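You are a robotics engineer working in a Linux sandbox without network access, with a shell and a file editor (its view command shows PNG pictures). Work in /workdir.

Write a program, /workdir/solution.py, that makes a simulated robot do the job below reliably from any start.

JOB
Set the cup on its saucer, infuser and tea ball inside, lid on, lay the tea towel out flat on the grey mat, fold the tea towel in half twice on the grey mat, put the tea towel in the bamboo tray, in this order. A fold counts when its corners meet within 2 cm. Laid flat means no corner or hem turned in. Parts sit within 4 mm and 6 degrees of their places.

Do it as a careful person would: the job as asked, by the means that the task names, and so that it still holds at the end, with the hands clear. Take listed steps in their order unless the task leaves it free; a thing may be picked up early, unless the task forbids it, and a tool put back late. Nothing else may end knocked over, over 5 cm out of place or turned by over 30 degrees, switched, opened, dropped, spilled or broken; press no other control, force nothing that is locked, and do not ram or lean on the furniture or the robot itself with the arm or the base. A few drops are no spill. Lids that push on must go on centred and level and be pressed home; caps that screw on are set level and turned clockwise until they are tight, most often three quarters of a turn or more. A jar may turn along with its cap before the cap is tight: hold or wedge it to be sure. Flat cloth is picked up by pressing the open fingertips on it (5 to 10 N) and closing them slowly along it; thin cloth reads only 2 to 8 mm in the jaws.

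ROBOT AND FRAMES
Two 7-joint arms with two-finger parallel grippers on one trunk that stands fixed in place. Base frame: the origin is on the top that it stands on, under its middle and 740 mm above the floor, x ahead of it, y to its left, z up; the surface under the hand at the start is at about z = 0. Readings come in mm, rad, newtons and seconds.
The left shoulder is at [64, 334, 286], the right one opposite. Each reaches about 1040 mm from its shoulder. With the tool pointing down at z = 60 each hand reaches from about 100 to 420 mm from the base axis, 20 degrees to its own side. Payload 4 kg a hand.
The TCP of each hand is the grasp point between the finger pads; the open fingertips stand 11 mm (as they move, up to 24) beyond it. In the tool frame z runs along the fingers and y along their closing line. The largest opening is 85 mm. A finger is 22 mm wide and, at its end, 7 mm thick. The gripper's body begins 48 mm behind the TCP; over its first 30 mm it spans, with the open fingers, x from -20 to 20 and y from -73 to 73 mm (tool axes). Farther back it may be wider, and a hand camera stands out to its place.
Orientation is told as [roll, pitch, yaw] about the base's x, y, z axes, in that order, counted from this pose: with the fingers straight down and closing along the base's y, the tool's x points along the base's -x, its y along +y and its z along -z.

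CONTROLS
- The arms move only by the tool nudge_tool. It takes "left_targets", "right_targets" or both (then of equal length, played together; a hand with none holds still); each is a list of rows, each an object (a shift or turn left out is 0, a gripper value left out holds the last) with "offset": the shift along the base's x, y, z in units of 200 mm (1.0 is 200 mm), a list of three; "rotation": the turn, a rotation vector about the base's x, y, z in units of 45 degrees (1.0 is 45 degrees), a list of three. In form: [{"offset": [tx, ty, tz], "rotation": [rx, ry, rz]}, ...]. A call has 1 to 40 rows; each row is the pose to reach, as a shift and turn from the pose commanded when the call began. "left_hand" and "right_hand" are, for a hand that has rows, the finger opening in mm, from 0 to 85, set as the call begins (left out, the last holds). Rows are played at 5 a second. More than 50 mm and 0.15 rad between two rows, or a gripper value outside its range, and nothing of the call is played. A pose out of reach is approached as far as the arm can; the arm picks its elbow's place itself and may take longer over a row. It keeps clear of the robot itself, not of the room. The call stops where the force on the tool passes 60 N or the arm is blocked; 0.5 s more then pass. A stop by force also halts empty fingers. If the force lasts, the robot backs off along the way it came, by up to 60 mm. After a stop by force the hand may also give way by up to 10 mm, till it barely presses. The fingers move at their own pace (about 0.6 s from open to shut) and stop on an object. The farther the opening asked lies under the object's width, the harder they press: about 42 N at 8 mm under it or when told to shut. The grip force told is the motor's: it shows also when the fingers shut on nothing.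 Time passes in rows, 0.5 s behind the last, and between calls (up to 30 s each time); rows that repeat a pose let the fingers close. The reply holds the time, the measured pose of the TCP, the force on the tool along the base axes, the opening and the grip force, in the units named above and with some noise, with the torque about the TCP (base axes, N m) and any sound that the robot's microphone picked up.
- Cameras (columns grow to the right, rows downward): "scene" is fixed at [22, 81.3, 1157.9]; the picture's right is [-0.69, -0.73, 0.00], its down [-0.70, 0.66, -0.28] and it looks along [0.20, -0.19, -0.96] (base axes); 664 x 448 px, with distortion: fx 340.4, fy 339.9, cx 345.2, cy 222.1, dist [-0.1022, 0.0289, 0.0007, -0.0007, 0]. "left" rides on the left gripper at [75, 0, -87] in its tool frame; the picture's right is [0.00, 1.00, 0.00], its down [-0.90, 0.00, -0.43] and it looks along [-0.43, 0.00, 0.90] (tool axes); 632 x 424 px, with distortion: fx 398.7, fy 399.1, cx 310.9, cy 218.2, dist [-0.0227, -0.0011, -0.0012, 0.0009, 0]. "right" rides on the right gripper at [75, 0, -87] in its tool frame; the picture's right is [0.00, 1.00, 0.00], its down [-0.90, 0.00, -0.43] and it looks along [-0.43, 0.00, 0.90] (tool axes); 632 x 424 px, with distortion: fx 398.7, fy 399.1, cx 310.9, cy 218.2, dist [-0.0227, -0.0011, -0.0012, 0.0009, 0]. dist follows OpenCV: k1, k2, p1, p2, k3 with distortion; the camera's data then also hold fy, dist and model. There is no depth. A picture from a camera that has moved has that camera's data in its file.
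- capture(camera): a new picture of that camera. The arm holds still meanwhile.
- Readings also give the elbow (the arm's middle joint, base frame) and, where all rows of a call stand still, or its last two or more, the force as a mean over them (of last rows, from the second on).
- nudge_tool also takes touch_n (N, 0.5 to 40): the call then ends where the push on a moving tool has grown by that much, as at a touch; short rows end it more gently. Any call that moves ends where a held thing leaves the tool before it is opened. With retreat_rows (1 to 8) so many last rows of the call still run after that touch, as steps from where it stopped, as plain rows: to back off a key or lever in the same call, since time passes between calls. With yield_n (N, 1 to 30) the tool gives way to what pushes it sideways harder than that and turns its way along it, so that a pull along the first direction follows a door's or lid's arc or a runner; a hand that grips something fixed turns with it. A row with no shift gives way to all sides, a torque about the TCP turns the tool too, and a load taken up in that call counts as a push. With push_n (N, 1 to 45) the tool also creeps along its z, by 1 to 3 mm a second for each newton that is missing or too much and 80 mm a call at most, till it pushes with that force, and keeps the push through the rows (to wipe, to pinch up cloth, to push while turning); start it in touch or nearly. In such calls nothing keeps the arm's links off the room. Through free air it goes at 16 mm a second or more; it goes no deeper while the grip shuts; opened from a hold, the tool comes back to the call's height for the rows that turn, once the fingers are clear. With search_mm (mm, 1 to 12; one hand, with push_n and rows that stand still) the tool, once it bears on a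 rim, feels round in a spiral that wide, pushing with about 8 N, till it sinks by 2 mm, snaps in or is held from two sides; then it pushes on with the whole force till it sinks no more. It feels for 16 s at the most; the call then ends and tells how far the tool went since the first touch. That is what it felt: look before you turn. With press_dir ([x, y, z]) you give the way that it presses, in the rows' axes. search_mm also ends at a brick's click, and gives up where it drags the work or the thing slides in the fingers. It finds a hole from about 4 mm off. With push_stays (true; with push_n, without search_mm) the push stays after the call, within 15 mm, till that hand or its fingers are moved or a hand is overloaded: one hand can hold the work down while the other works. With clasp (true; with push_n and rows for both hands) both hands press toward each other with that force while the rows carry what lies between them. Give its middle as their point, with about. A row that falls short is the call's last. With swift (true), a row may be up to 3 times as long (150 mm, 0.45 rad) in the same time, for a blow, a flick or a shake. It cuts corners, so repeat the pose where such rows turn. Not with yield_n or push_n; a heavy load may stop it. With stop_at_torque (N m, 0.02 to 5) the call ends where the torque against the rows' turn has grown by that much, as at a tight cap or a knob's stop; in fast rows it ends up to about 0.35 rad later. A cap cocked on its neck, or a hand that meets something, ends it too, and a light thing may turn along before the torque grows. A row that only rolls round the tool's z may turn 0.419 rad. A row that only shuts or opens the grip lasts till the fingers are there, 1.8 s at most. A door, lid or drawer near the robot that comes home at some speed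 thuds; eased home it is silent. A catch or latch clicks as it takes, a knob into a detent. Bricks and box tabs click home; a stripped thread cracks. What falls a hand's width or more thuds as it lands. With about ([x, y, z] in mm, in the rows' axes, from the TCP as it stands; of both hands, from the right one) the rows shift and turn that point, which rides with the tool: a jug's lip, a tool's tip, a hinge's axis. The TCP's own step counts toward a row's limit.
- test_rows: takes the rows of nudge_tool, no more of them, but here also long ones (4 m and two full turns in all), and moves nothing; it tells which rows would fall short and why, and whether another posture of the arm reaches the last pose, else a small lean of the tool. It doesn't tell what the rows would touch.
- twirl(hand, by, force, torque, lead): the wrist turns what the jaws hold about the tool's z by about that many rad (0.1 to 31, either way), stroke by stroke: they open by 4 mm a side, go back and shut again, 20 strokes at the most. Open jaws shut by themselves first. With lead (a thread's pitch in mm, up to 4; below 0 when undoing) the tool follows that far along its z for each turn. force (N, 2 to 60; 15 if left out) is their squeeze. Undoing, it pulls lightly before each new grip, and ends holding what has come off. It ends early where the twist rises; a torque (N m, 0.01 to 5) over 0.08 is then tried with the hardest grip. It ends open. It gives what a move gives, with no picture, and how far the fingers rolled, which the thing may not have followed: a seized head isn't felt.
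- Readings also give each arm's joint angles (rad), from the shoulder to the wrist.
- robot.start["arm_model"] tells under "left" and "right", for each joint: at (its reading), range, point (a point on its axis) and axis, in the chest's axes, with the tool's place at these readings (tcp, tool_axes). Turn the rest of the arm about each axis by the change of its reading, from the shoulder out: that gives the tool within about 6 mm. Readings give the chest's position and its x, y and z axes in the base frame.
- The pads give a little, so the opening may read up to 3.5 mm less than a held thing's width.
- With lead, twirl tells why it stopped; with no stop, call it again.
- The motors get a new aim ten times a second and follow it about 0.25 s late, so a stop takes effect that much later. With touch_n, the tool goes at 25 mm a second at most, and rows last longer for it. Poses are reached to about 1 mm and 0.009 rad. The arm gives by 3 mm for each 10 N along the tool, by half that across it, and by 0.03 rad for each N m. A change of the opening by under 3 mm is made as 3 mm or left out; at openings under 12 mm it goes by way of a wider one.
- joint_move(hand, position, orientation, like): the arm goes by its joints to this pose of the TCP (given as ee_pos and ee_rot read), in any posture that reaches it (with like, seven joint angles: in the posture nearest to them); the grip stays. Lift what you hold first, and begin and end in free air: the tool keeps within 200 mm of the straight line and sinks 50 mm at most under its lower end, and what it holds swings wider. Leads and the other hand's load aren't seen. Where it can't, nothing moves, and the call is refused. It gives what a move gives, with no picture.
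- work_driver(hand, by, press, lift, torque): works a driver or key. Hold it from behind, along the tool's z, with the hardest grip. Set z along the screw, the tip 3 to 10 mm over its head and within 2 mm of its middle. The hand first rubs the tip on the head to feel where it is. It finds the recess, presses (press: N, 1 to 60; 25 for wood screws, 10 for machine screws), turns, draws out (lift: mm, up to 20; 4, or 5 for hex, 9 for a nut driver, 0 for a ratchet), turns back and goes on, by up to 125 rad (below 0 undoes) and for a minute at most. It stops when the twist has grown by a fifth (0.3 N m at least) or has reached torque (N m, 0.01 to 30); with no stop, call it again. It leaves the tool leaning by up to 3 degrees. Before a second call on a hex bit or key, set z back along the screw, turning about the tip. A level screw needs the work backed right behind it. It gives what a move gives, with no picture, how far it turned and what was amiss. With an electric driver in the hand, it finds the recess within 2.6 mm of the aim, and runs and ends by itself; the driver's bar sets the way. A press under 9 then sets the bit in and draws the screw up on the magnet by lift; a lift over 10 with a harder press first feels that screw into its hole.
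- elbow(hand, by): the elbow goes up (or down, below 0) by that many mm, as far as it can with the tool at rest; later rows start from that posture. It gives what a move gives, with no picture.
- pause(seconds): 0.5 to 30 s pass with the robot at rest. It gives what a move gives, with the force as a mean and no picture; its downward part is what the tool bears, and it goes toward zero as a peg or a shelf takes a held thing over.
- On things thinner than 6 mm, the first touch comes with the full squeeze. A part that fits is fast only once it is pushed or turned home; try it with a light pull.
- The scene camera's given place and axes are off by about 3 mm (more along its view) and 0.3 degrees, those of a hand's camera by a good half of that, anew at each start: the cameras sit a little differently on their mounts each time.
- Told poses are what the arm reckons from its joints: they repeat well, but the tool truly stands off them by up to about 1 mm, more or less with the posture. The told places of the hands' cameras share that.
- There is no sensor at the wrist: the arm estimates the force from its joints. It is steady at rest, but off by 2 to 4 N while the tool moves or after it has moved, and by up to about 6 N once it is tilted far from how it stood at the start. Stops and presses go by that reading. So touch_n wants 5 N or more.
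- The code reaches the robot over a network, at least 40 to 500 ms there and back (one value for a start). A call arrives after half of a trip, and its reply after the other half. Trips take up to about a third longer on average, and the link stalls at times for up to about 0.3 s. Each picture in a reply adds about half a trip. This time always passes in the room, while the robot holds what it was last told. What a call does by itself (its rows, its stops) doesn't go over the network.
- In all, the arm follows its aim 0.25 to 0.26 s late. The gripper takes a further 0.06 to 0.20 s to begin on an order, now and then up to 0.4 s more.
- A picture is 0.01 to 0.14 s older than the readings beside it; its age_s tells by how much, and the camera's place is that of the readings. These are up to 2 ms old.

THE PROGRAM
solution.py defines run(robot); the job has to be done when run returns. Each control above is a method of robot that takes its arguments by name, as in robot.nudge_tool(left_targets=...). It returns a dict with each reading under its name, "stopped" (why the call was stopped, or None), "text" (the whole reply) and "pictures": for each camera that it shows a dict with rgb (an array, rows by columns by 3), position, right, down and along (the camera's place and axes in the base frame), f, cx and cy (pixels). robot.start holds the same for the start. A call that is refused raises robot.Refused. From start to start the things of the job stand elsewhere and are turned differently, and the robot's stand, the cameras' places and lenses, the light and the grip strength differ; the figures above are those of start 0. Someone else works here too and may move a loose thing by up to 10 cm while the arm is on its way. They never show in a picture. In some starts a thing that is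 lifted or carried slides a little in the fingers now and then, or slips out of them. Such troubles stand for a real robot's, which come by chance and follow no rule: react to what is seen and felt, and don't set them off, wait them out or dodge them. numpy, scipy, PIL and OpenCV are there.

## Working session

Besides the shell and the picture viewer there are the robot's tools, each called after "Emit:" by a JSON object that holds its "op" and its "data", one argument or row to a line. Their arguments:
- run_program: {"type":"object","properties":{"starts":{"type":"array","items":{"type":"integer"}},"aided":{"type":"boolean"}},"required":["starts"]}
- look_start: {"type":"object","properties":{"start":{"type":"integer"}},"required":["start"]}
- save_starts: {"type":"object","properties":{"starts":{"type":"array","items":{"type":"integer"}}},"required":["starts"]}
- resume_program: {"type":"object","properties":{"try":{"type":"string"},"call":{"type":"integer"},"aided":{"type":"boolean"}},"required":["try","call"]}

Start 0 reads:
time_s: 0.0
left_ee_pos: [451.8, -85.5, 340.1]
left_ee_rot: [0.0, 0.0, 0.0]
left_wrist_force: [0.0, 0.0, 0.0]
left_ft_torque: [0.0, 0.0, 0.0]
left_gripper_width: 85.3
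left_finger_force: 0.1
left_joint angles: [0.833, 0.66, 0.051, 0.81, -0.031, 1.672, 2.346]
left_elbow: [238.0, 143.2, 617.9]
right_ee_pos: [485.0, -550.8, 282.7]
right_ee_rot: [0.0, 0.0, 0.0]
right_wrist_force: [0.0, 0.0, 0.0]
right_ft_torque: [0.0, 0.0, 0.0]
right_gripper_width: 85.3
right_finger_force: 0.1
right_joint angles: [-0.082, 0.464, 0.637, 1.407, -0.276, 1.36, -2.417]
right_elbow: [250.9, -352.0, 659.9]
chest position: [0.0, -0.0, 285.9]
chest axes: [[1.0, 0.0, 0.0], [0.0, 1.0, 0.0], [0.0, 0.0, 1.0]]
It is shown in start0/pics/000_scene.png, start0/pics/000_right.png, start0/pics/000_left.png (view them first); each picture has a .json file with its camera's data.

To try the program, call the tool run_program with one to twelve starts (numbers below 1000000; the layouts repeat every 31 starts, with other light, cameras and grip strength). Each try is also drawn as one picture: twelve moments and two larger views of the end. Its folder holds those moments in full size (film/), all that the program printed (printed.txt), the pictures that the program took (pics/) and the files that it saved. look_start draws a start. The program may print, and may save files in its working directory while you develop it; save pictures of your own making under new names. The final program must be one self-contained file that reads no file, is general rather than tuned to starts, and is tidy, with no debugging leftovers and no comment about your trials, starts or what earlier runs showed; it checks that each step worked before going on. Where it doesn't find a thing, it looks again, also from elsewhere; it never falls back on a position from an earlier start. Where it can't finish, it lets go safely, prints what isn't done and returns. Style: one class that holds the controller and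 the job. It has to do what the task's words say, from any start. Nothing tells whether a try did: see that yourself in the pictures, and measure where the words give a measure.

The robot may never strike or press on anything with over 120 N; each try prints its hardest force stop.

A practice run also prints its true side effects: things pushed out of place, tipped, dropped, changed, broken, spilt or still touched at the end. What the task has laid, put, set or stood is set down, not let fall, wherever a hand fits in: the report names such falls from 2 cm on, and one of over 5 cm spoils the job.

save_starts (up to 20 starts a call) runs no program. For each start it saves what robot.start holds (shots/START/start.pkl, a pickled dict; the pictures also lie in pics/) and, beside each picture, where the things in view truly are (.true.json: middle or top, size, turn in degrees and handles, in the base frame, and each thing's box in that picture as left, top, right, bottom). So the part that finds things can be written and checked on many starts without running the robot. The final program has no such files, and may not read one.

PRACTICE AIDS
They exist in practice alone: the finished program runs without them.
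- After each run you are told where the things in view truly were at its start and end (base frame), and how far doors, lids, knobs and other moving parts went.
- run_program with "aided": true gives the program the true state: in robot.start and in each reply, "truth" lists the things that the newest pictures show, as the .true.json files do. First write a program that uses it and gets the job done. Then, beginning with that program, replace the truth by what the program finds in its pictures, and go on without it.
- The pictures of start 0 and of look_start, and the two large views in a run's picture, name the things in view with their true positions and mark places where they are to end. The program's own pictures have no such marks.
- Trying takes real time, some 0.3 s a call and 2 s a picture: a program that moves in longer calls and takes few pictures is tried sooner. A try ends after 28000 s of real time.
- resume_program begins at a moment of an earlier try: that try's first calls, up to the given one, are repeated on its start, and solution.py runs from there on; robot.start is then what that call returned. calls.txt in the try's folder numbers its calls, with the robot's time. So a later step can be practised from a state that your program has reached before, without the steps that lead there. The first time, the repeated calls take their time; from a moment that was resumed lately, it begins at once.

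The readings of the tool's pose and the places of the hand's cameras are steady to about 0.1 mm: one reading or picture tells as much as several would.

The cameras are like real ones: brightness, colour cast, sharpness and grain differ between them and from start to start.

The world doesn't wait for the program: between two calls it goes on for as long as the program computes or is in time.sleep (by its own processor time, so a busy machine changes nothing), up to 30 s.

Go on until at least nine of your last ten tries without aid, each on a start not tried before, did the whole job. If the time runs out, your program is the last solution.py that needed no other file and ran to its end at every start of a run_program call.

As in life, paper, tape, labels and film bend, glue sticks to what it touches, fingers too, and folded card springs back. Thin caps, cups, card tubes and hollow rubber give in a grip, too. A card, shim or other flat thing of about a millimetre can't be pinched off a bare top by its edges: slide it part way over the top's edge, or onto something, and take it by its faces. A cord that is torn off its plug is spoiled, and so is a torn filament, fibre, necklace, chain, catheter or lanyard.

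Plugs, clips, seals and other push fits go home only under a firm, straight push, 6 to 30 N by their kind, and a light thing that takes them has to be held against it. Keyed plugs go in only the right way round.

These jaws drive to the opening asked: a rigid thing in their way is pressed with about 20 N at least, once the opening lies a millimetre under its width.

```bash
cd /workdir; ls -laR . | head -60; nproc; free -g; python3 -c "import cv2, numpy, scipy; print(cv2.__version__, numpy.__version__, scipy.__version__)"; python3 --version; pip list 2>/dev/null
```

```text
.:
total 16
drwxr-xr-x  4 agent agent 4096 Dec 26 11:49 .
drwxr-xr-x 22 root  root  4096 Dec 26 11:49 ..
drwxr-xr-x  2 agent agent 4096 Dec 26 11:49 pics
drwxr-xr-x  3 agent agent 4096 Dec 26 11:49 start0

./pics:
total 8
drwxr-xr-x 2 agent agent 4096 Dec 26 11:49 .
drwxr-xr-x 4 agent agent 4096 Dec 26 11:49 ..

./start0:
total 12
drwxr-xr-x 3 agent agent 4096 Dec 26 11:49 .
drwxr-xr-x 4 agent agent 4096 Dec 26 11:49 ..
drwxr-xr-x 2 agent agent 4096 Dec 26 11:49 pics

./start0/pics:
total 1008
drwxr-xr-x 2 agent agent   4096 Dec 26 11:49 .
drwxr-xr-x 3 agent agent   4096 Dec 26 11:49 ..
-rw-r--r-- 1 agent agent    268 Jan  1  1970 000_left.json
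-rw-r--r-- 1 agent agent 336245 Jan  1  1970 000_left.png
-rw-r--r-- 1 agent agent    271 Jan  1  1970 000_right.json
-rw-r--r-- 1 agent agent 288508 Jan  1  1970 000_right.png
-rw-r--r-- 1 agent agent    273 Jan  1  1970 000_scene.json
-rw-r--r-- 1 agent agent 379233 Jan  1  1970 000_scene.png
2
               total        used        free      shared  buff/cache   available
Mem:               3           0           3           0           0           3
Swap:              0           0           0
4.12.0 2.3.5 1.16.1
Python 3.13.15
```

View /workdir/start0/pics/000_scene.png

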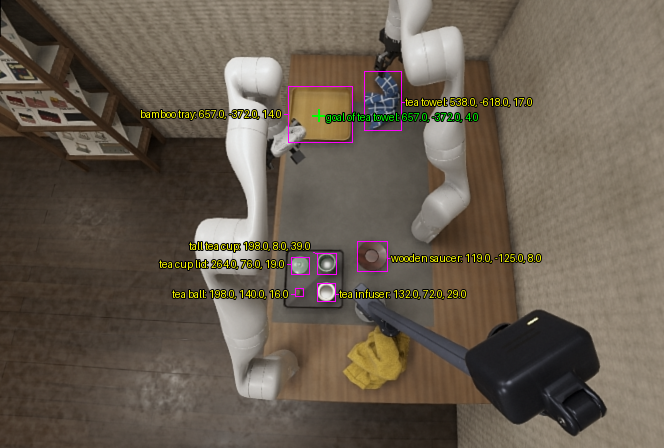

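View /workdir/start0/pics/000_right.png

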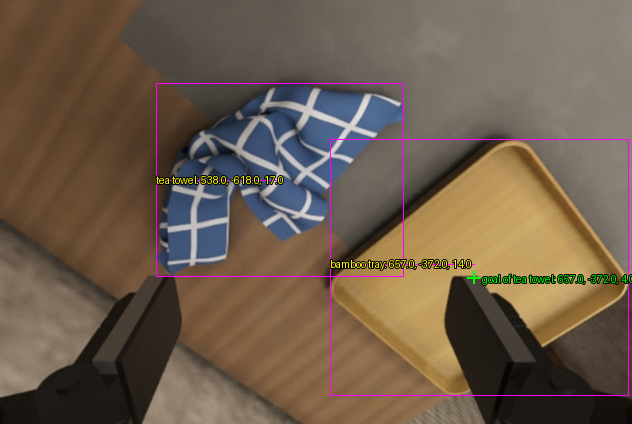

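View /workdir/start0/pics/000_left.png

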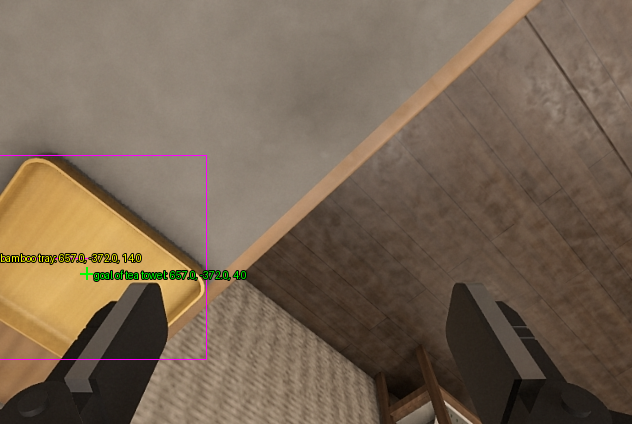

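Emit:
{"op": "save_starts", "data": {
  "starts": [0,1,2,3,4,5,6,7,8,9,10,11,12,13,14,15,16,17,18,19]
}}

```text
shots/0: start.pkl, pics/000_scene.true.json, pics/000_right.true.json, pics/000_left.true.json
shots/1: start.pkl, pics/000_scene.true.json, pics/000_right.true.json, pics/000_left.true.json
shots/2: start.pkl, pics/000_scene.true.json, pics/000_right.true.json, pics/000_left.true.json
shots/3: start.pkl, pics/000_scene.true.json, pics/000_right.true.json, pics/000_left.true.json
shots/4: start.pkl, pics/000_scene.true.json, pics/000_right.true.json, pics/000_left.true.json
shots/5: start.pkl, pics/000_scene.true.json, pics/000_right.true.json, pics/000_left.true.json
shots/6: start.pkl, pics/000_scene.true.json, pics/000_right.true.json, pics/000_left.true.json
shots/7: start.pkl, pics/000_scene.true.json, pics/000_right.true.json, pics/000_left.true.json
shots/8: start.pkl, pics/000_scene.true.json, pics/000_right.true.json, pics/000_left.true.json
shots/9: start.pkl, pics/000_scene.true.json, pics/000_right.true.json, pics/000_left.true.json
shots/10: start.pkl, pics/000_scene.true.json, pics/000_right.true.json, pics/000_left.true.json
shots/11: start.pkl, pics/000_scene.true.json, pics/000_right.true.json, pics/000_left.true.json
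shots/12: start.pkl, pics/000_scene.true.json, pics/000_right.true.json, pics/000_left.true.json
shots/13: start.pkl, pics/000_scene.true.json, pics/000_right.true.json, pics/000_left.true.json
shots/14: start.pkl, pics/000_scene.true.json, pics/000_right.true.json, pics/000_left.true.json
shots/15: start.pkl, pics/000_scene.true.json, pics/000_right.true.json, pics/000_left.true.json
shots/16: start.pkl, pics/000_scene.true.json, pics/000_right.true.json, pics/000_left.true.json
shots/17: start.pkl, pics/000_scene.true.json, pics/000_right.true.json, pics/000_left.true.json
shots/18: start.pkl, pics/000_scene.true.json, pics/000_right.true.json, pics/000_left.true.json
shots/19: start.pkl, pics/000_scene.true.json, pics/000_right.true.json, pics/000_left.true.json
```

```bash
cd /workdir; cat start0/pics/*.json; ls -R shots | head -30
```

```text
{"position": [376.5, -84.9, 427.4], "right": [0.0014, 1.0, 0.0028], "down": [0.902, -0.0024, 0.4317], "along": [0.4317, 0.002, -0.902], "f": 398.7, "cx": 310.9, "cy": 218.2, "fy": 399.1, "dist": [-0.0227, -0.0011, -0.0012, 0.0009, 0], "model": "radial", "age_s": 0.04}{"position": [409.6, -550.0, 369.8], "right": [0.001, 1.0, 0.0028], "down": [0.902, -0.0021, 0.4317], "along": [0.4317, 0.0022, -0.9021], "f": 398.7, "cx": 310.9, "cy": 218.2, "fy": 399.1, "dist": [-0.0227, -0.0011, -0.0012, 0.0009, 0], "model": "radial", "age_s": 0.026}{"position": [22.0, 81.3, 1157.9], "right": [-0.6878, -0.7259, 0.0], "down": [-0.6967, 0.6602, -0.2807], "along": [0.2037, -0.1931, -0.9598], "f": 340.4, "cx": 345.2, "cy": 222.1, "fy": 339.9, "dist": [-0.1022, 0.0289, 0.0007, -0.0007, 0], "model": "radial", "age_s": 0.05}shots:
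0
1
10
11
12
13
14
15
16
17
18
19
2
3
4
5
6
7
8
9

shots/0:
pics
start.pkl

shots/0/pics:
000_left.json
000_left.png
000_left.true.json
```

Emit:
{"op": "save_starts", "data": {
  "starts": [20,21,22,23,24,25,26,27,28,29,30]
}}

```text
shots/20: start.pkl, pics/000_scene.true.json, pics/000_right.true.json, pics/000_left.true.json
shots/21: start.pkl, pics/000_scene.true.json, pics/000_right.true.json, pics/000_left.true.json
shots/22: start.pkl, pics/000_scene.true.json, pics/000_right.true.json, pics/000_left.true.json
shots/23: start.pkl, pics/000_scene.true.json, pics/000_right.true.json, pics/000_left.true.json
shots/24: start.pkl, pics/000_scene.true.json, pics/000_right.true.json, pics/000_left.true.json
shots/25: start.pkl, pics/000_scene.true.json, pics/000_right.true.json, pics/000_left.true.json
shots/26: start.pkl, pics/000_scene.true.json, pics/000_right.true.json, pics/000_left.true.json
shots/27: start.pkl, pics/000_scene.true.json, pics/000_right.true.json, pics/000_left.true.json
shots/28: start.pkl, pics/000_scene.true.json, pics/000_right.true.json, pics/000_left.true.json
shots/29: start.pkl, pics/000_scene.true.json, pics/000_right.true.json, pics/000_left.true.json
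shots/30: start.pkl, pics/000_scene.true.json, pics/000_right.true.json, pics/000_left.true.json
```

```bash
cd /workdir; cat shots/0/pics/*.true.json; python3 -c "
import pickle
s=pickle.load(open('shots/0/start.pkl','rb'))
for k,v in s.items():
    if k=='pictures':
        for c,p in v.items(): print(c,{a:(b if a!='rgb' else b.shape) for a,b in p.items()})
    else: print(k,repr(v))
"
```

```text
{"time_s": 0.0, "things": [{"name": "wooden saucer", "centre": [119.0, -125.0, 8.0], "size": [104.0, 104.0, 15.0], "yaw": -147.0, "tilt": 0, "foot_top_z": [0.0, 15.0]}, {"name": "tall tea cup", "centre": [198.0, 8.0, 39.0], "size": [61.0, 59.0, 70.0], "yaw": 46.0, "tilt": 0, "foot_top_z": [4.0, 74.0]}, {"name": "tea infuser", "centre": [132.0, 72.0, 29.0], "size": [59.0, 59.0, 49.0], "yaw": 46.0, "tilt": 0, "foot_top_z": [4.0, 53.0]}, {"name": "tea ball", "centre": [198.0, 140.0, 16.0], "size": [26.0, 26.0, 24.0], "yaw": 46.0, "tilt": 0, "foot_top_z": [4.0, 28.0]}, {"name": "tea cup lid", "centre": [264.0, 76.0, 19.0], "size": [60.0, 60.0, 30.0], "yaw": 46.0, "tilt": 0, "foot_top_z": [4.0, 34.0]}, {"name": "tea towel", "centre": [538.0, -618.0, 17.0], "corners": [[484.0, -469.0, 12.0], [453.0, -575.0, 8.0], [635.0, -722.0, 1.0], [646.0, -701.0, 17.0]], "top_z": 50.0, "own_corners": [[635.0, -722.0, 1.0], [507.0, -663.0, 5.0], [463.0, -480.0, 1.0], [614.0, -582.0, 1.0]], "lies_open": 0.25}, {"name": "grey mat", "top": [301.0, -223.0, 0.0], "size": [860.0, 540.0], "yaw": 135.0}, {"name": "towel basket", "top": [657.0, -372.0, 4.0], "size": [224.0, 224.0], "yaw": 135.0}, {"name": "bamboo tray", "centre": [657.0, -372.0, 14.0], "size": [240.0, 240.0, 28.0], "yaw": 135.0, "tilt": 0, "foot_top_z": [0.0, 28.0], "box": [-19, 155, 206, 359]}]}{"time_s": 0.0, "things": [{"name": "wooden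 saucer", "centre": [119.0, -125.0, 8.0], "size": [104.0, 104.0, 15.0], "yaw": -147.0, "tilt": 0, "foot_top_z": [0.0, 15.0]}, {"name": "tall tea cup", "centre": [198.0, 8.0, 39.0], "size": [61.0, 59.0, 70.0], "yaw": 46.0, "tilt": 0, "foot_top_z": [4.0, 74.0]}, {"name": "tea infuser", "centre": [132.0, 72.0, 29.0], "size": [59.0, 59.0, 49.0], "yaw": 46.0, "tilt": 0, "foot_top_z": [4.0, 53.0]}, {"name": "tea ball", "centre": [198.0, 140.0, 16.0], "size": [26.0, 26.0, 24.0], "yaw": 46.0, "tilt": 0, "foot_top_z": [4.0, 28.0]}, {"name": "tea cup lid", "centre": [264.0, 76.0, 19.0], "size": [60.0, 60.0, 30.0], "yaw": 46.0, "tilt": 0, "foot_top_z": [4.0, 34.0]}, {"name": "tea towel", "centre": [538.0, -618.0, 17.0], "corners": [[484.0, -469.0, 12.0], [453.0, -575.0, 8.0], [635.0, -722.0, 1.0], [646.0, -701.0, 17.0]], "top_z": 50.0, "own_corners": [[635.0, -722.0, 1.0], [507.0, -663.0, 5.0], [463.0, -480.0, 1.0], [614.0, -582.0, 1.0]], "lies_open": 0.25, "box": [156, 83, 403, 276]}, {"name": "grey mat", "top": [301.0, -223.0, 0.0], "size": [860.0, 540.0], "yaw": 135.0}, {"name": "towel basket", "top": [657.0, -372.0, 4.0], "size": [224.0, 224.0], "yaw": 135.0}, {"name": "bamboo tray", "centre": [657.0, -372.0, 14.0], "size": [240.0, 240.0, 28.0], "yaw": 135.0, "tilt": 0, "foot_top_z": [0.0, 28.0], "box": [330, 139, 628, 395]}]}{"time_s": 0.0, "things": [{"name": "wooden saucer", "centre": [119.0, -125.0, 8.0], "size": [104.0, 104.0, 15.0], "yaw": -147.0, "tilt": 0, "foot_top_z": [0.0, 15.0], "box": [357, 241, 387, 271]}, {"name": "tall tea cup", "centre": [198.0, 8.0, 39.0], "size": [61.0, 59.0, 70.0], "yaw": 46.0, "tilt": 0, "foot_top_z": [4.0, 74.0], "box": [317, 253, 336, 274]}, {"name": "tea infuser", "centre": [132.0, 72.0, 29.0], "size": [59.0, 59.0, 49.0], "yaw": 46.0, "tilt":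 0, "foot_top_z": [4.0, 53.0], "box": [317, 283, 335, 301]}, {"name": "tea ball", "centre": [198.0, 140.0, 16.0], "size": [26.0, 26.0, 24.0], "yaw": 46.0, "tilt": 0, "foot_top_z": [4.0, 28.0], "box": [295, 288, 303, 296]}, {"name": "tea cup lid", "centre": [264.0, 76.0, 19.0], "size": [60.0, 60.0, 30.0], "yaw": 46.0, "tilt": 0, "foot_top_z": [4.0, 34.0], "box": [291, 257, 309, 274]}, {"name": "tea towel", "centre": [538.0, -618.0, 17.0], "corners": [[484.0, -469.0, 12.0], [453.0, -575.0, 8.0], [635.0, -722.0, 1.0], [646.0, -701.0, 17.0]], "top_z": 50.0, "own_corners": [[635.0, -722.0, 1.0], [507.0, -663.0, 5.0], [463.0, -480.0, 1.0], [614.0, -582.0, 1.0]], "lies_open": 0.25, "box": [364, 71, 401, 130]}, {"name": "grey mat", "top": [301.0, -223.0, 0.0], "size": [860.0, 540.0], "yaw": 135.0}, {"name": "towel basket", "top": [657.0, -372.0, 4.0], "size": [224.0, 224.0], "yaw": 135.0}, {"name": "bamboo tray", "centre": [657.0, -372.0, 14.0], "size": [240.0, 240.0, 28.0], "yaw": 135.0, "tilt": 0, "foot_top_z": [0.0, 28.0], "box": [288, 86, 352, 142]}]}stopped None
text 'time_s: 0.0\nleft_ee_pos: [451.8, -85.5, 340.1]\nleft_ee_rot: [0.0, 0.0, 0.0]\nleft_wrist_force: [0.0, 0.0, 0.0]\nleft_ft_torque: [0.0, 0.0, 0.0]\nleft_gripper_width: 85.3\nleft_finger_force: 0.1\nleft_joint angles: [0.833, 0.66, 0.051, 0.81, -0.031, 1.672, 2.346]\nleft_elbow: [238.0, 143.2, 617.9]\nright_ee_pos: [485.0, -550.8, 282.7]\nright_ee_rot: [0.0, 0.0, 0.0]\nright_wrist_force: [0.0, 0.0, 0.0]\nright_ft_torque: [0.0, 0.0, 0.0]\nright_gripper_width: 85.3\nright_finger_force: 0.1\nright_joint angles: [-0.082, 0.464, 0.637, 1.407, -0.276, 1.36, -2.417]\nright_elbow: [250.9, -352.0, 659.9]\nchest position: [0.0, -0.0, 285.9]\nchest axes: [[1.0, 0.0, 0.0], [0.0, 1.0, 0.0], [0.0, 0.0, 1.0]]'
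time_s 0.0
left_ee_pos [451.8, -85.5, 340.1]
left_ee_rot [0.0, 0.0, 0.0]
left_wrist_force [0.0, 0.0, 0.0]
left_ft_torque [0.0, 0.0, 0.0]
left_gripper_width 85.3
left_finger_force 0.1
left_joint angles [0.833, 0.66, 0.051, 0.81, -0.031, 1.672, 2.346]
left_elbow [238.0, 143.2, 617.9]
right_ee_pos [485.0, -550.8, 282.7]
right_ee_rot [0.0, 0.0, 0.0]
right_wrist_force [0.0, 0.0, 0.0]
right_ft_torque [0.0, 0.0, 0.0]
right_gripper_width 85.3
right_finger_force 0.1
right_joint angles [-0.082, 0.464, 0.637, 1.407, -0.276, 1.36, -2.417]
right_elbow [250.9, -352.0, 659.9]
chest position [0.0, -0.0, 285.9]
chest axes [[1.0, 0.0, 0.0], [0.0, 1.0, 0.0], [0.0, 0.0, 1.0]]
scene {'position': array([  22. ,   81.3, 1157.9]), 'right': array([-0.6878, -0.7259,  0.    ]), 'down': array([-0.6967,  0.6602, -0.2807]), 'along': array([ 0.2037, -0.1931, -0.9598]), 'f': 340.4, 'cx': 345.2, 'cy': 222.1, 'fy': 339.9, 'dist': array([-0.1022,  0.0289,  0.0007, -0.0007,  0.    ]), 'model': 'radial', 'age_s': 0.05, 'rgb': (448, 664, 3)}
right {'position': array([ 409.6, -550. ,  369.8]), 'right': array([0.001 , 1.    , 0.0028]), 'down': array([ 0.902 , -0.0021,  0.4317]), 'along': array([ 0.4317,  0.0022, -0.9021]), 'f': 398.7, 'cx': 310.9, 'cy': 218.2, 'fy': 399.1, 'dist': array([-0.0227, -0.0011, -0.0012,  0.0009,  0.    ]), 'model': 'radial', 'age_s': 0.026, 'rgb': (424, 632, 3)}
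left {'position': array([376.5, -84.9, 427.4]), 'right': array([0.0014, 1.    , 0.0028]), 'down': array([ 0.902 , -0.0024,  0.4317]), 'along': array([ 0.4317,  0.002 , -0.902 ]), 'f': 398.7, 'cx': 310.9, 'cy': 218.2, 'fy': 399.1, 'dist': array([-0.0227, -0.0011, -0.0012,  0.0009,  0.    ]), 'model': 'radial', 'age_s': 0.04, 'rgb': (424, 632, 3)}
arm_model {'left': {'at': [0.83287, 0.65956, 0.05114, 0.81053, -0.03159, 1.67185, 2.34625], 'range': [[-3.05433, 3.05433], [-2.19911, 2.19911], [-3.05433, 3.05433], [0.03491, 2.53073], [-3.05433, 3.05433], [-2.04204, 2.04204], [-3.05433, 3.05433]], 'point': [[60.0, 330.0, -128.3], [64.0, 333.6, 0.0], [155.4, 242.5, 166.3], [237.6, 142.7, 332.3], [378.2, -9.9, 353.2], [451.8, -85.3, 364.0], [451.7, -85.5, 196.5]], 'axis': [[0.0, 0.0, -1.0], [0.7398, 0.6728, 0.0], [0.4123, -0.4533, 0.7903], [0.7117, 0.7018, 0.0313], [0.6963, -0.7106, 0.1012], [0.7143, 0.6999, -0.0001], [0.0002, -0.0003, -1.0]], 'slides': [False, False, False, False, False, False, False], 'tcp': [451.8, -85.5, 54.5], 'tool_axes': [[-1.0, 0.0002, -0.0002], [0.0002, 1.0, -0.0003], [0.0002, -0.0003, -1.0]]}, 'right': {'at': [-0.08168, 0.46496, 0.63617, 1.40726, -0.27611, 1.35874, -2.41676], 'range': [[-3.05433, 3.05433], [-2.19911, 2.19911], [-3.05433, 3.05433], [0.03491, 2.53073], [-3.05433, 3.05433], [-2.04204, 2.04204], [-3.05433, 3.05433]], 'point': [[60.0, -330.0, -128.3], [59.6, -335.4, 0.0], [153.1, -349.4, 188.1], [250.9, -352.3, 374.4], [407.2, -482.5, 328.9], [484.9, -551.1, 306.6], [485.0, -550.9, 139.1]], 'axis': [[0.0, 0.0, 1.0], [0.0816, 0.9967, 0.0], [-0.4469, 0.0366, -0.8938], [0.5949, 0.7583, -0.2664], [-0.7319, 0.6481, 0.2104], [0.663, 0.7486, 0.0001], [-0.0001, 0.0, 1.0]], 'slides': [False, False, False, False, False, False, False], 'tcp': [485.0, -550.9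, -2.9], 'tool_axes': [[-1.0, -0.0001, -0.0001], [-0.0001, 1.0, 0.0], [0.0001, 0.0, -1.0]]}}
```

```bash
cd /workdir; mkdir -p dev; cat > dev/sheet.py <<'E'
import cv2, numpy as np, sys
def sheet(files, out, cols=4, scale=1.0, labels=None):
    ims=[cv2.imread(f) if isinstance(f,str) else f for f in files]
    ims=[cv2.resize(i,None,fx=scale,fy=scale,interpolation=cv2.INTER_AREA if scale<1 else cv2.INTER_CUBIC) for i in ims]
    h=max(i.shape[0] for i in ims); w=max(i.shape[1] for i in ims)
    rows=(len(ims)+cols-1)//cols
    S=np.zeros((rows*h,cols*w,3),np.uint8)
    for k,i in enumerate(ims):
        i=i.copy()
        if labels: cv2.putText(i,str(labels[k]),(4,18),0,0.6,(0,255,255),2)
        S[k//cols*h:k//cols*h+i.shape[0],k%cols*w:k%cols*w+i.shape[1]]=i
    cv2.imwrite(out,S)
E
cd dev; python3 -c "
from sheet import *
for a in range(0,31,12):
    r=list(range(a,min(31,a+12)))
    sheet([f'../shots/{i}/pics/000_scene.png' for i in r],f's{a}.png',3,0.9,r)
"
cd ..; python3 -c "
import json,pickle
for i in range(31):
    t=json.load(open(f'shots/{i}/pics/000_scene.true.json'))['things']
    s=pickle.load(open(f'shots/{i}/start.pkl','rb'))
    print(i,s['left_ee_pos'],s['right_ee_pos'],s['pictures']['scene']['position'])
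    print('   ',' | '.join(x['name'][-7:]+' '+' '.join(str(int(v)) for v in x.get('centre',x.get('top')))+' s'+','.join(str(int(v)) for v in x.get('size',[]))+' y'+str(x.get('yaw',x.get('lies_open'))) for x in t if x['name']!='towel basket'))
"
```

```text
0 [451.8, -85.5, 340.1] [485.0, -550.8, 282.7] [  22.    81.3 1157.9]
     saucer 119 -125 8 s104,104,15 y-147.0 | tea cup 198 8 39 s61,59,70 y46.0 | infuser 132 72 29 s59,59,49 y46.0 | ea ball 198 140 16 s26,26,24 y46.0 | cup lid 264 76 19 s60,60,30 y46.0 | a towel 538 -618 17 s y0.25 | rey mat 301 -223 0 s860,540 y135.0 | oo tray 657 -372 14 s240,240,28 y135.0
1 [452.8, -79.1, 348.9] [440.5, -495.5, 309.5] [ 449.4 -232.6 1246.8]
     saucer 117 -133 8 s104,104,15 y-60.0 | tea cup 160 39 39 s61,59,70 y42.0 | infuser 99 108 29 s59,59,49 y42.0 | ea ball 170 171 16 s26,26,24 y42.0 | cup lid 231 103 19 s60,60,30 y42.0 | a towel 531 -667 18 s y0.2 | rey mat 300 -223 0 s860,540 y135.0 | oo tray 629 -344 14 s240,240,28 y134.0
2 [543.5, -22.7, 316.3] [449.0, -466.7, 345.0] [-224.8 -130.9 1495.7]
     saucer 89 -151 8 s104,104,15 y-84.0 | tea cup 197 22 39 s61,59,70 y53.0 | infuser 124 77 29 s59,59,49 y53.0 | ea ball 182 153 16 s26,26,24 y53.0 | cup lid 255 97 19 s60,60,30 y53.0 | a towel 506 -640 26 s y0.17 | rey mat 300 -223 0 s860,540 y135.0 | oo tray 617 -324 14 s240,240,28 y136.0
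3 [543.6, -2.3, 304.2] [406.2, -482.5, 316.1] [ 278.4  148.  1193. ]
     saucer 113 -109 8 s104,104,15 y-88.0 | tea cup 202 17 39 s61,59,70 y46.0 | infuser 136 81 29 s59,59,49 y46.0 | ea ball 202 150 16 s26,26,24 y46.0 | cup lid 268 86 19 s60,60,30 y46.0 | a towel 502 -641 18 s y0.26 | rey mat 300 -223 0 s860,540 y135.0 | oo tray 638 -355 14 s240,240,28 y137.0
4 [534.9, -98.9, 244.5] [462.8, -505.4, 328.1] [ 604.1 -282.8 1192.3]
     saucer 97 -142 8 s104,104,15 y165.0 | tea cup 191 7 39 s61,59,70 y44.0 | infuser 127 74 29 s59,59,49 y44.0 | ea ball 196 139 16 s26,26,24 y44.0 | cup lid 260 73 19 s60,60,30 y44.0 | a towel 512 -586 18 s y0.21 | rey mat 300 -223 0 s860,540 y135.0 | oo tray 612 -324 14 s240,240,28 y136.0
5 [536.3, -84.9, 290.8] [471.2, -586.3, 259.0] [ 577.9 -236.1 1213.3]
     saucer 135 -119 8 s104,104,15 y115.0 | tea cup 181 44 39 s61,59,70 y46.0 | infuser 115 108 29 s59,59,49 y46.0 | ea ball 180 176 16 s26,26,24 y46.0 | cup lid 247 113 19 s60,60,30 y46.0 | a towel 475 -642 17 s y0.32 | rey mat 300 -223 0 s860,540 y135.0 | oo tray 623 -352 14 s240,240,28 y133.0
6 [542.5, -28.7, 279.9] [388.0, -568.7, 349.1] [ 301.    41.4 1230.4]
     saucer 67 -125 8 s104,104,15 y-6.0 | tea cup 185 30 39 s61,59,70 y49.0 | infuser 115 90 29 s59,59,49 y49.0 | ea ball 178 162 16 s26,26,24 y49.0 | cup lid 247 101 19 s60,60,30 y49.0 | a towel 524 -655 26 s y0.18 | rey mat 300 -223 0 s860,540 y135.0 | oo tray 626 -335 14 s240,240,28 y133.0
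7 [538.4, -74.1, 303.9] [452.4, -474.8, 310.4] [ 543.8 -195.4 1210.3]
     saucer 73 -134 8 s104,104,15 y-56.0 | tea cup 213 26 39 s61,59,70 y48.0 | infuser 145 87 29 s59,59,49 y48.0 | ea ball 208 158 16 s26,26,24 y48.0 | cup lid 276 97 19 s60,60,30 y48.0 | a towel 500 -614 22 s y0.19 | rey mat 300 -223 0 s860,540 y135.0 | oo tray 606 -327 14 s240,240,28 y138.0
8 [374.8, -34.7, 339.4] [435.2, -596.9, 267.4] [ 381.1 -188.2 1251.6]
     saucer 105 -124 8 s104,104,15 y140.0 | tea cup 158 24 39 s61,59,70 y37.0 | infuser 103 97 29 s59,59,49 y37.0 | ea ball 179 154 16 s26,26,24 y37.0 | cup lid 234 81 19 s60,60,30 y37.0 | a towel 524 -594 19 s y0.21 | rey mat 301 -223 0 s860,540 y135.0 | oo tray 629 -343 14 s240,240,28 y136.0 | ck tray 167 87 7 s200,200,14 y127.0
9 [375.3, -20.3, 252.1] [435.6, -450.8, 327.8] [ -75.1 -332.8 1180.3]
     saucer 82 -120 8 s104,104,15 y-179.0 | tea cup 169 15 39 s61,59,70 y46.0 | infuser 103 79 29 s59,59,49 y46.0 | ea ball 169 147 16 s26,26,24 y46.0 | cup lid 235 83 19 s60,60,30 y46.0 | a towel 512 -631 20 s y0.21 | rey mat 301 -223 0 s860,540 y135.0 | ck tray 168 78 7 s200,200,14 y136.0 | oo tray 596 -318 14 s240,240,28 y131.0
10 [452.4, -81.2, 313.7] [476.6, -514.6, 254.6] [ 212.6 -656.1 1517.7]
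     saucer 89 -119 8 s104,104,15 y-100.0 | tea cup 209 31 39 s61,59,70 y59.0 | infuser 131 78 29 s59,59,49 y59.0 | ea ball 179 159 16 s26,26,24 y59.0 | cup lid 258 112 19 s60,60,30 y59.0 | a towel 581 -656 18 s y0.21 | rey mat 301 -223 0 s860,540 y135.0 | oo tray 621 -338 14 s240,240,28 y136.0 | ck tray 194 92 7 s200,200,14 y149.0
11 [372.9, -47.0, 281.6] [422.1, -555.8, 337.6] [ -13.9 -309.4 1211.1]
     saucer 98 -115 8 s104,104,15 y-167.0 | tea cup 165 36 39 s61,59,70 y34.0 | infuser 113 112 29 s59,59,49 y34.0 | ea ball 192 166 16 s26,26,24 y34.0 | cup lid 244 89 19 s60,60,30 y34.0 | a towel 516 -648 22 s y0.22 | rey mat 300 -223 0 s860,540 y135.0 | ck tray 177 99 7 s200,200,14 y124.0 | oo tray 640 -361 14 s240,240,28 y133.0
12 [373.3, -46.7, 342.1] [459.9, -540.7, 245.5] [ 664.7  -33.5 1162.4]
     saucer 120 -109 8 s104,104,15 y180.0 | tea cup 193 30 39 s61,59,70 y42.0 | infuser 131 99 29 s59,59,49 y42.0 | ea ball 202 162 16 s26,26,24 y42.0 | cup lid 264 94 19 s60,60,30 y42.0 | a towel 511 -603 18 s y0.25 | rey mat 300 -223 0 s860,540 y135.0 | oo tray 615 -347 14 s240,240,28 y135.0 | ck tray 196 94 7 s200,200,14 y132.0
13 [537.9, -75.1, 292.2] [419.6, -624.4, 257.5] [ 282.5 -108.4 1242.6]
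     saucer 78 -138 8 s104,104,15 y-87.0 | tea cup 176 10 39 s61,59,70 y41.0 | infuser 116 79 29 s59,59,49 y41.0 | ea ball 188 141 16 s26,26,24 y41.0 | cup lid 248 72 19 s60,60,30 y41.0 | a towel 516 -663 18 s y0.2 | rey mat 300 -223 0 s860,540 y135.0 | oo tray 615 -347 14 s240,240,28 y135.0
14 [539.2, -68.3, 281.8] [421.3, -623.4, 270.2] [ 322.8 -135.5 1255.7]
     saucer 84 -143 8 s104,104,15 y170.0 | tea cup 173 40 39 s61,59,70 y45.0 | infuser 108 105 29 s59,59,49 y45.0 | ea ball 176 172 16 s26,26,24 y45.0 | cup lid 241 107 19 s60,60,30 y45.0 | a towel 516 -639 16 s y0.24 | rey mat 300 -223 0 s860,540 y135.0 | oo tray 615 -347 14 s240,240,28 y135.0
15 [537.4, -78.6, 310.7] [426.8, -480.2, 281.3] [ 645.3 -246.9 1186.1]
     saucer 115 -112 8 s104,104,15 y29.0 | tea cup 182 23 39 s61,59,70 y44.0 | infuser 118 89 29 s59,59,49 y44.0 | ea ball 187 155 16 s26,26,24 y44.0 | cup lid 250 89 19 s60,60,30 y44.0 | a towel 480 -566 25 s y0.19 | rey mat 301 -223 0 s860,540 y135.0 | oo tray 642 -355 14 s240,240,28 y137.0
16 [450.6, -90.2, 300.3] [509.8, -558.1, 256.2] [ 119.2 -374.3 1211. ]
     saucer 94 -77 8 s104,104,15 y126.0 | tea cup 214 28 39 s61,59,70 y54.0 | infuser 140 82 29 s59,59,49 y54.0 | ea ball 195 159 16 s26,26,24 y54.0 | cup lid 270 105 19 s60,60,30 y54.0 | a towel 547 -657 18 s y0.26 | rey mat 301 -223 0 s860,540 y135.0 | oo tray 621 -338 14 s240,240,28 y135.0 | ck tray 204 91 7 s200,200,14 y144.0
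17 [375.9, -22.3, 345.1] [429.3, -553.7, 304.5] [ -62.1  -31.5 1157.8]
     saucer 88 -72 8 s104,104,15 y132.0 | tea cup 209 25 39 s61,59,70 y55.0 | infuser 134 78 29 s59,59,49 y55.0 | ea ball 189 155 16 s26,26,24 y55.0 | cup lid 264 102 19 s60,60,30 y55.0 | a towel 557 -637 18 s y0.2 | rey mat 300 -223 0 s860,540 y135.0 | ck tray 198 87 7 s200,200,14 y145.0 | oo tray 612 -330 14 s240,240,28 y134.0
18 [543.6, -5.8, 291.7] [439.0, -611.2, 259.3] [ 684.9 -294.  1183.8]
     saucer 76 -134 8 s104,104,15 y-114.0 | tea cup 186 23 39 s61,59,70 y46.0 | infuser 121 87 29 s59,59,49 y46.0 | ea ball 187 155 16 s26,26,24 y46.0 | cup lid 253 91 19 s60,60,30 y46.0 | a towel 479 -577 18 s y0.28 | rey mat 300 -223 0 s860,540 y135.0 | oo tray 631 -351 14 s240,240,28 y136.0
19 [371.8, -56.8, 246.7] [463.1, -593.2, 243.5] [  13.1 -331.6 1212.2]
     saucer 118 -113 8 s104,104,15 y171.0 | tea cup 184 46 39 s61,59,70 y43.0 | infuser 122 113 29 s59,59,49 y43.0 | ea ball 192 178 16 s26,26,24 y43.0 | cup lid 254 110 19 s60,60,30 y43.0 | a towel 476 -627 21 s y0.27 | rey mat 300 -223 0 s860,540 y135.0 | ck tray 187 109 7 s200,200,14 y133.0 | oo tray 615 -347 14 s240,240,28 y135.0
20 [372.9, -50.9, 270.6] [422.3, -622.8, 289.2] [ 555.   135.1 1521.8]
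     saucer 80 -138 8 s104,104,15 y-50.0 | tea cup 204 24 39 s61,59,70 y52.0 | infuser 132 81 29 s59,59,49 y52.0 | ea ball 191 156 16 s26,26,24 y52.0 | cup lid 263 99 19 s60,60,30 y52.0 | a towel 474 -576 24 s y0.19 | rey mat 300 -223 0 s860,540 y135.0 | ck tray 197 88 7 s200,200,14 y142.0 | oo tray 619 -336 14 s240,240,28 y131.0
21 [376.0, -7.0, 345.6] [381.0, -497.9, 309.5] [ 605.7  157.2 1528.8]
     saucer 111 -116 8 s104,104,15 y-131.0 | tea cup 162 50 39 s61,59,70 y44.0 | infuser 98 116 29 s59,59,49 y44.0 | ea ball 166 182 16 s26,26,24 y44.0 | cup lid 231 116 19 s60,60,30 y44.0 | a towel 492 -588 18 s y0.24 | rey mat 300 -223 0 s860,540 y135.0 | ck tray 163 114 7 s200,200,14 y134.0 | oo tray 649 -377 14 s240,240,28 y133.0
22 [542.6, -29.0, 298.3] [499.1, -547.3, 275.6] [ 747.5 -371.4 1518.1]
     saucer 98 -119 8 s104,104,15 y115.0 | tea cup 202 28 39 s61,59,70 y56.0 | infuser 126 79 29 s59,59,49 y56.0 | ea ball 178 158 16 s26,26,24 y56.0 | cup lid 255 107 19 s60,60,30 y56.0 | a towel 489 -631 18 s y0.27 | rey mat 300 -223 0 s860,540 y135.0 | oo tray 623 -343 14 s240,240,28 y137.0
23 [375.9, -4.7, 246.9] [397.2, -485.6, 339.9] [ 401.5 -381.8 1241.5]
     saucer 77 -133 8 s104,104,15 y-15.0 | tea cup 152 45 39 s61,59,70 y34.0 | infuser 101 121 29 s59,59,49 y34.0 | ea ball 180 174 16 s26,26,24 y34.0 | cup lid 231 97 19 s60,60,30 y34.0 | a towel 513 -621 20 s y0.18 | rey mat 300 -223 0 s860,540 y135.0 | ck tray 165 107 7 s200,200,14 y124.0 | oo tray 640 -365 14 s240,240,28 y138.0
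24 [374.7, -35.6, 244.3] [503.4, -587.4, 243.2] [ -69.8 -359.  1520.3]
     saucer 113 -56 8 s104,104,15 y-45.0 | tea cup 181 75 39 s61,59,70 y44.0 | infuser 117 141 29 s59,59,49 y44.0 | ea ball 186 207 16 s26,26,24 y44.0 | cup lid 250 141 19 s60,60,30 y44.0 | a towel 510 -554 20 s y0.19 | rey mat 301 -152 0 s860,540 y135.0 | ck tray 182 138 7 s200,200,14 y134.0 | oo tray 616 -257 14 s240,240,28 y133.0
25 [452.2, -82.1, 282.4] [458.2, -597.1, 265.1] [ 480.2 -251.9 1227.2]
     saucer 92 -77 8 s104,104,15 y132.0 | tea cup 188 22 39 s61,59,70 y40.0 | infuser 129 93 29 s59,59,49 y40.0 | ea ball 202 154 16 s26,26,24 y40.0 | cup lid 261 83 19 s60,60,30 y40.0 | a towel 484 -597 17 s y0.27 | rey mat 301 -223 0 s860,540 y135.0 | oo tray 622 -334 14 s240,240,28 y136.0 | ck tray 194 86 7 s200,200,14 y130.0
26 [373.8, -46.2, 348.3] [450.1, -539.5, 272.7] [ 557.1  101.  1169.2]
     saucer 86 -148 8 s104,104,15 y23.0 | tea cup 183 33 39 s61,59,70 y55.0 | infuser 107 86 29 s59,59,49 y55.0 | ea ball 161 164 16 s26,26,24 y55.0 | cup lid 237 111 19 s60,60,30 y55.0 | a towel 552 -623 17 s y0.22 | rey mat 300 -223 0 s860,540 y135.0 | oo tray 631 -344 14 s240,240,28 y132.0 | ck tray 171 96 7 s200,200,14 y145.0
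27 [543.0, -16.9, 299.1] [450.2, -550.2, 262.8] [ 539.4 -277.3 1230.2]
     saucer 84 -126 8 s104,104,15 y147.0 | tea cup 177 30 39 s61,59,70 y40.0 | infuser 117 100 29 s59,59,49 y40.0 | ea ball 190 161 16 s26,26,24 y40.0 | cup lid 249 91 19 s60,60,30 y40.0 | a towel 528 -606 18 s y0.23 | rey mat 301 -223 0 s860,540 y135.0 | oo tray 598 -321 14 s240,240,28 y132.0
28 [542.0, -41.3, 284.3] [346.6, -534.6, 349.0] [ 645.8 -230.  1199.1]
     saucer 90 -145 8 s104,104,15 y-174.0 | tea cup 188 46 39 s61,59,70 y54.0 | infuser 113 101 29 s59,59,49 y54.0 | ea ball 170 177 16 s26,26,24 y54.0 | cup lid 244 123 19 s60,60,30 y54.0 | a towel 543 -613 17 s y0.25 | rey mat 301 -223 0 s860,540 y135.0 | oo tray 615 -346 14 s240,240,28 y135.0
29 [541.7, -42.2, 324.8] [412.8, -479.0, 269.9] [ 421.3 -235.8 1242.3]
     saucer 117 -117 8 s104,104,15 y-51.0 | tea cup 201 35 39 s61,59,70 y56.0 | infuser 125 86 29 s59,59,49 y56.0 | ea ball 179 165 16 s26,26,24 y56.0 | cup lid 255 113 19 s60,60,30 y56.0 | a towel 550 -651 19 s y0.26 | rey mat 301 -223 0 s860,540 y135.0 | oo tray 608 -330 14 s240,240,28 y135.0
30 [543.1, -6.9, 305.4] [432.0, -527.5, 301.9] [ 427.1  -19.6 1241.5]
     saucer 72 -138 8 s104,104,15 y92.0 | tea cup 141 71 39 s61,59,70 y31.0 | infuser 93 150 29 s59,59,49 y31.0 | ea ball 175 199 16 s26,26,24 y31.0 | cup lid 222 120 19 s60,60,30 y31.0 | a towel 527 -610 17 s y0.28 | rey mat 265 -187 0 s860,540 y135.0 | oo tray 580 -311 14 s240,240,28 y135.0
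```

View /workdir/dev/s0.png

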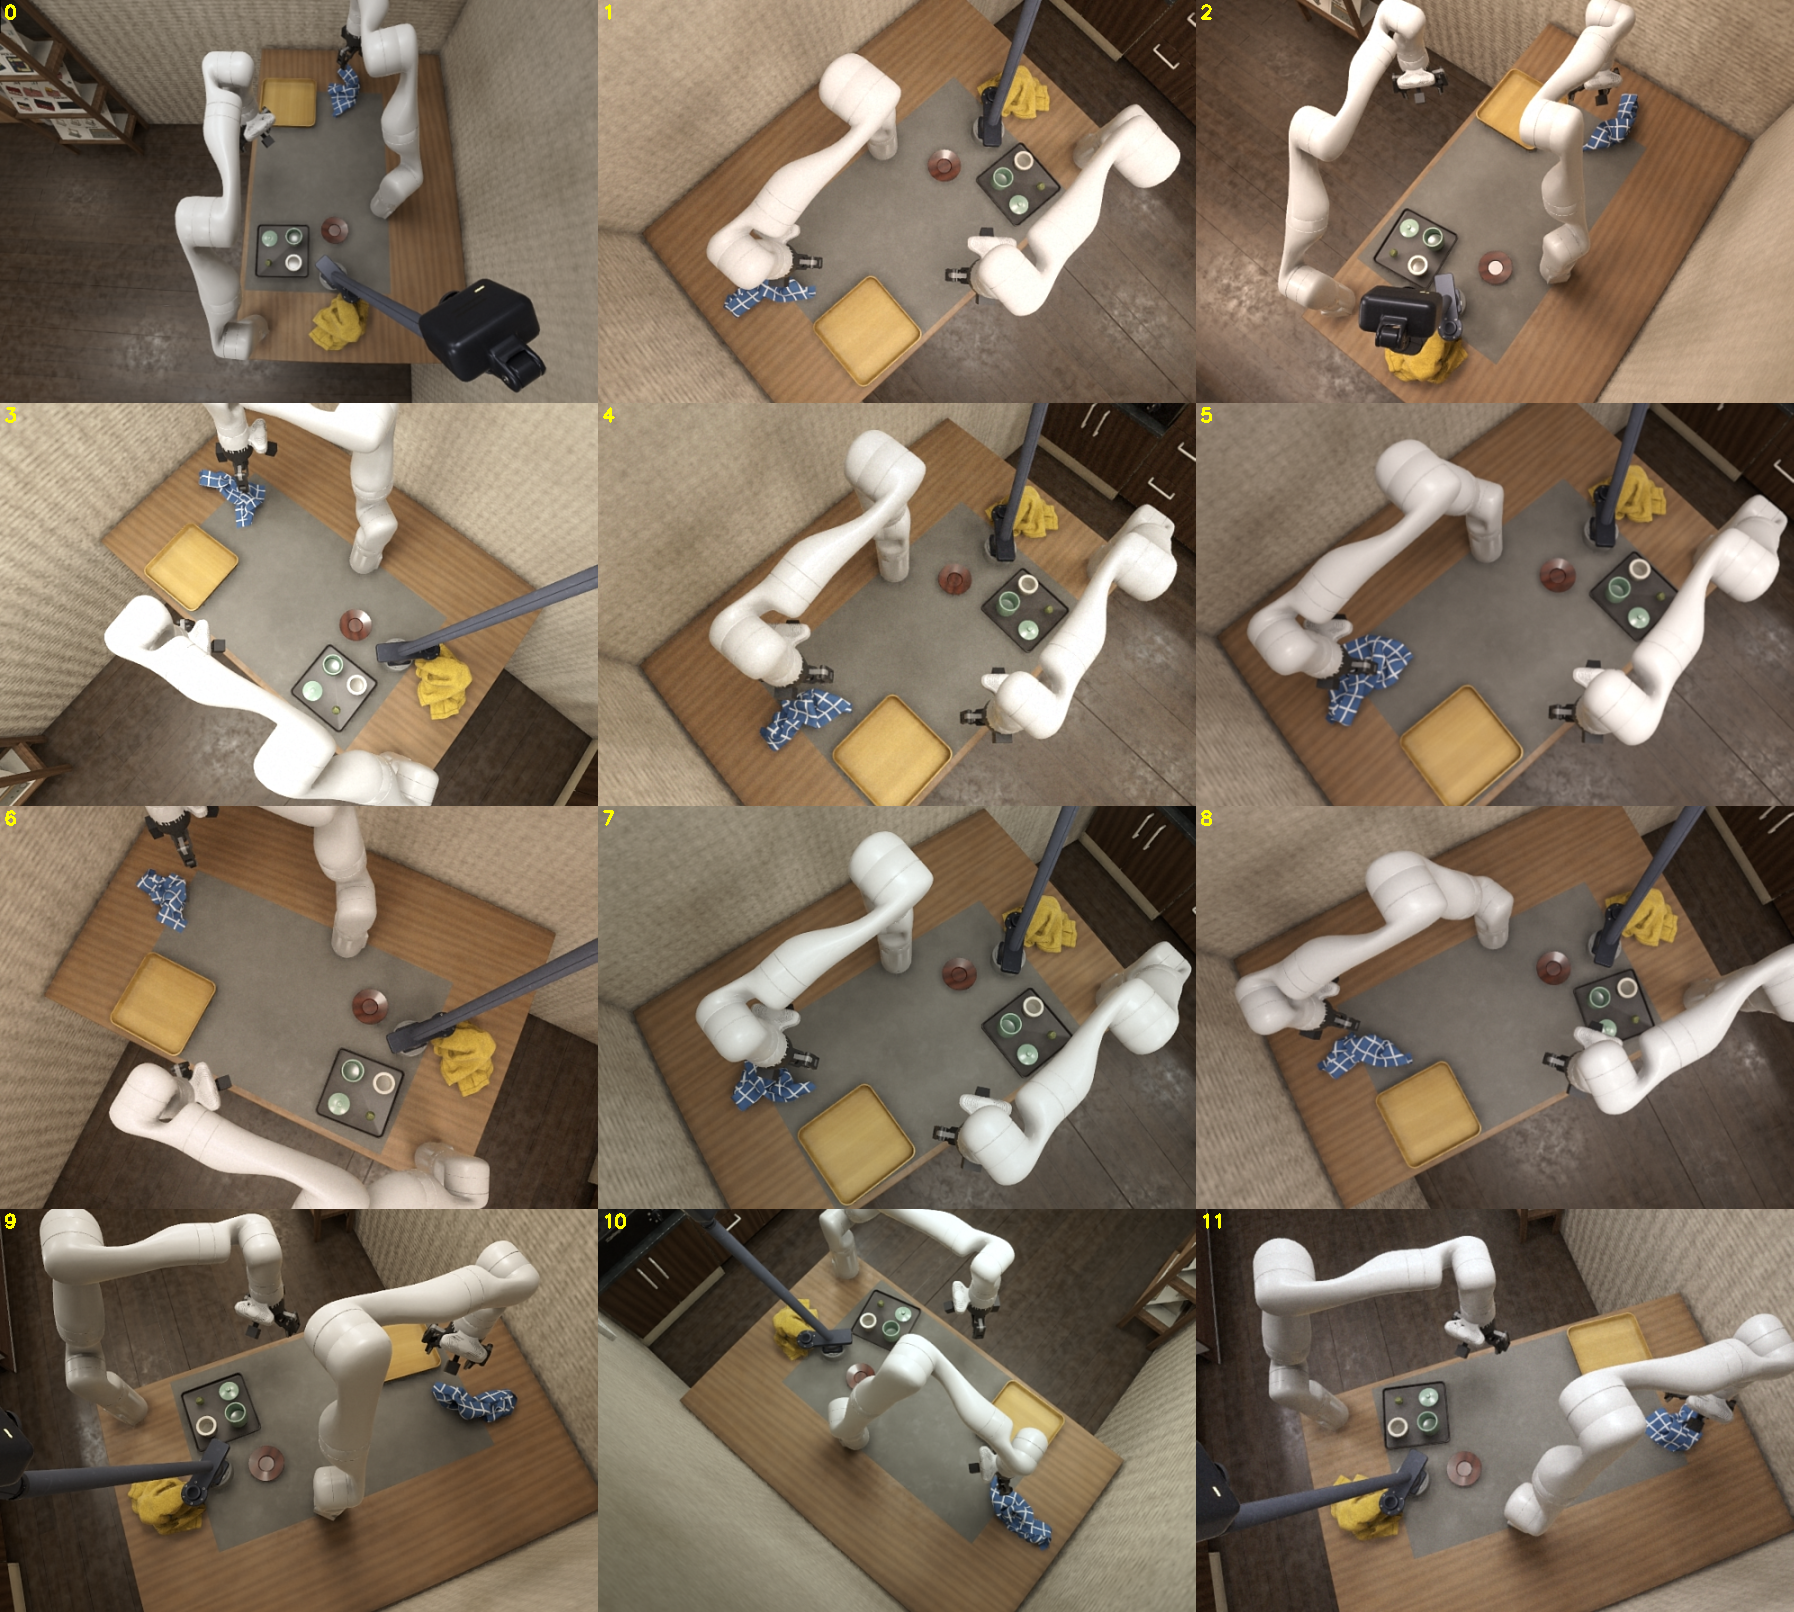

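```bash
cd /workdir/dev; cat > cam.py <<'E'
import numpy as np, cv2, json, pickle
def load_pic(path):
    p=json.load(open(path.replace('.png','.json')))
    p={k:(np.array(v,float) if isinstance(v,list) else v) for k,v in p.items()}
    p['rgb']=cv2.imread(path)[:,:,::-1].copy()
    return p
def project(p,P):
    P=np.asarray(P,float); d=P-p['position']
    z=d@p['along']; x=d@p['right']/z; y=d@p['down']/z
    k1,k2,p1,p2,k3=p['dist']; r2=x*x+y*y; g=1+k1*r2+k2*r2*r2+k3*r2**3
    xd=x*g+2*p1*x*y+p2*(r2+2*x*x); yd=y*g+p1*(r2+2*y*y)+2*p2*x*y
    uv=np.stack([p['f']*xd+p['cx'],p['fy']*yd+p['cy']],-1)
    uv[(z<=0)|(r2>2.5)]=-1000
    return uv
def ortho(p,x0,x1,y0,y1,res,z=0):
    xs=np.arange(x0,x1,res); ys=np.arange(y1,y0,-res)
    X,Y=np.meshgrid(xs,ys); uv=project(p,np.stack([X,Y,np.full_like(X,z,dtype=float)],-1)).astype(np.float32)
    return cv2.remap(p['rgb'],uv[...,0],uv[...,1],cv2.INTER_CUBIC)
def start(i): return pickle.load(open(f'/workdir/shots/{i}/start.pkl','rb'))
def truth(i): return {x['name']:x for x in json.load(open(f'/workdir/shots/{i}/pics/000_scene.true.json'))['things']}
E
python3 -c "
from cam import *; from sheet import sheet
ims=[]
L=[3,6,9,12,24,30]
for i in L:
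    o=ortho(start(i)['pictures']['scene'],-400,900,-1050,500,2.)[:,:,::-1].copy()
    for x in range(-400,900,100):
        cv2.line(o,((x+400)//2,0),((x+400)//2,8),(0,255,0)); cv2.putText(o,str(x),((x+400)//2,770),0,.35,(0,255,0))
        for y in range(-1000,500,100): cv2.circle(o,((x+400)//2,(500-y)//2),1,(0,255,0),-1)
    for y in range(-1000,500,100): cv2.putText(o,str(y),(0,(500-y)//2),0,.35,(0,255,0))
    ims.append(o)
sheet(ims,'o.png',3,1.0,L)
"
```

```text
(no output)
```

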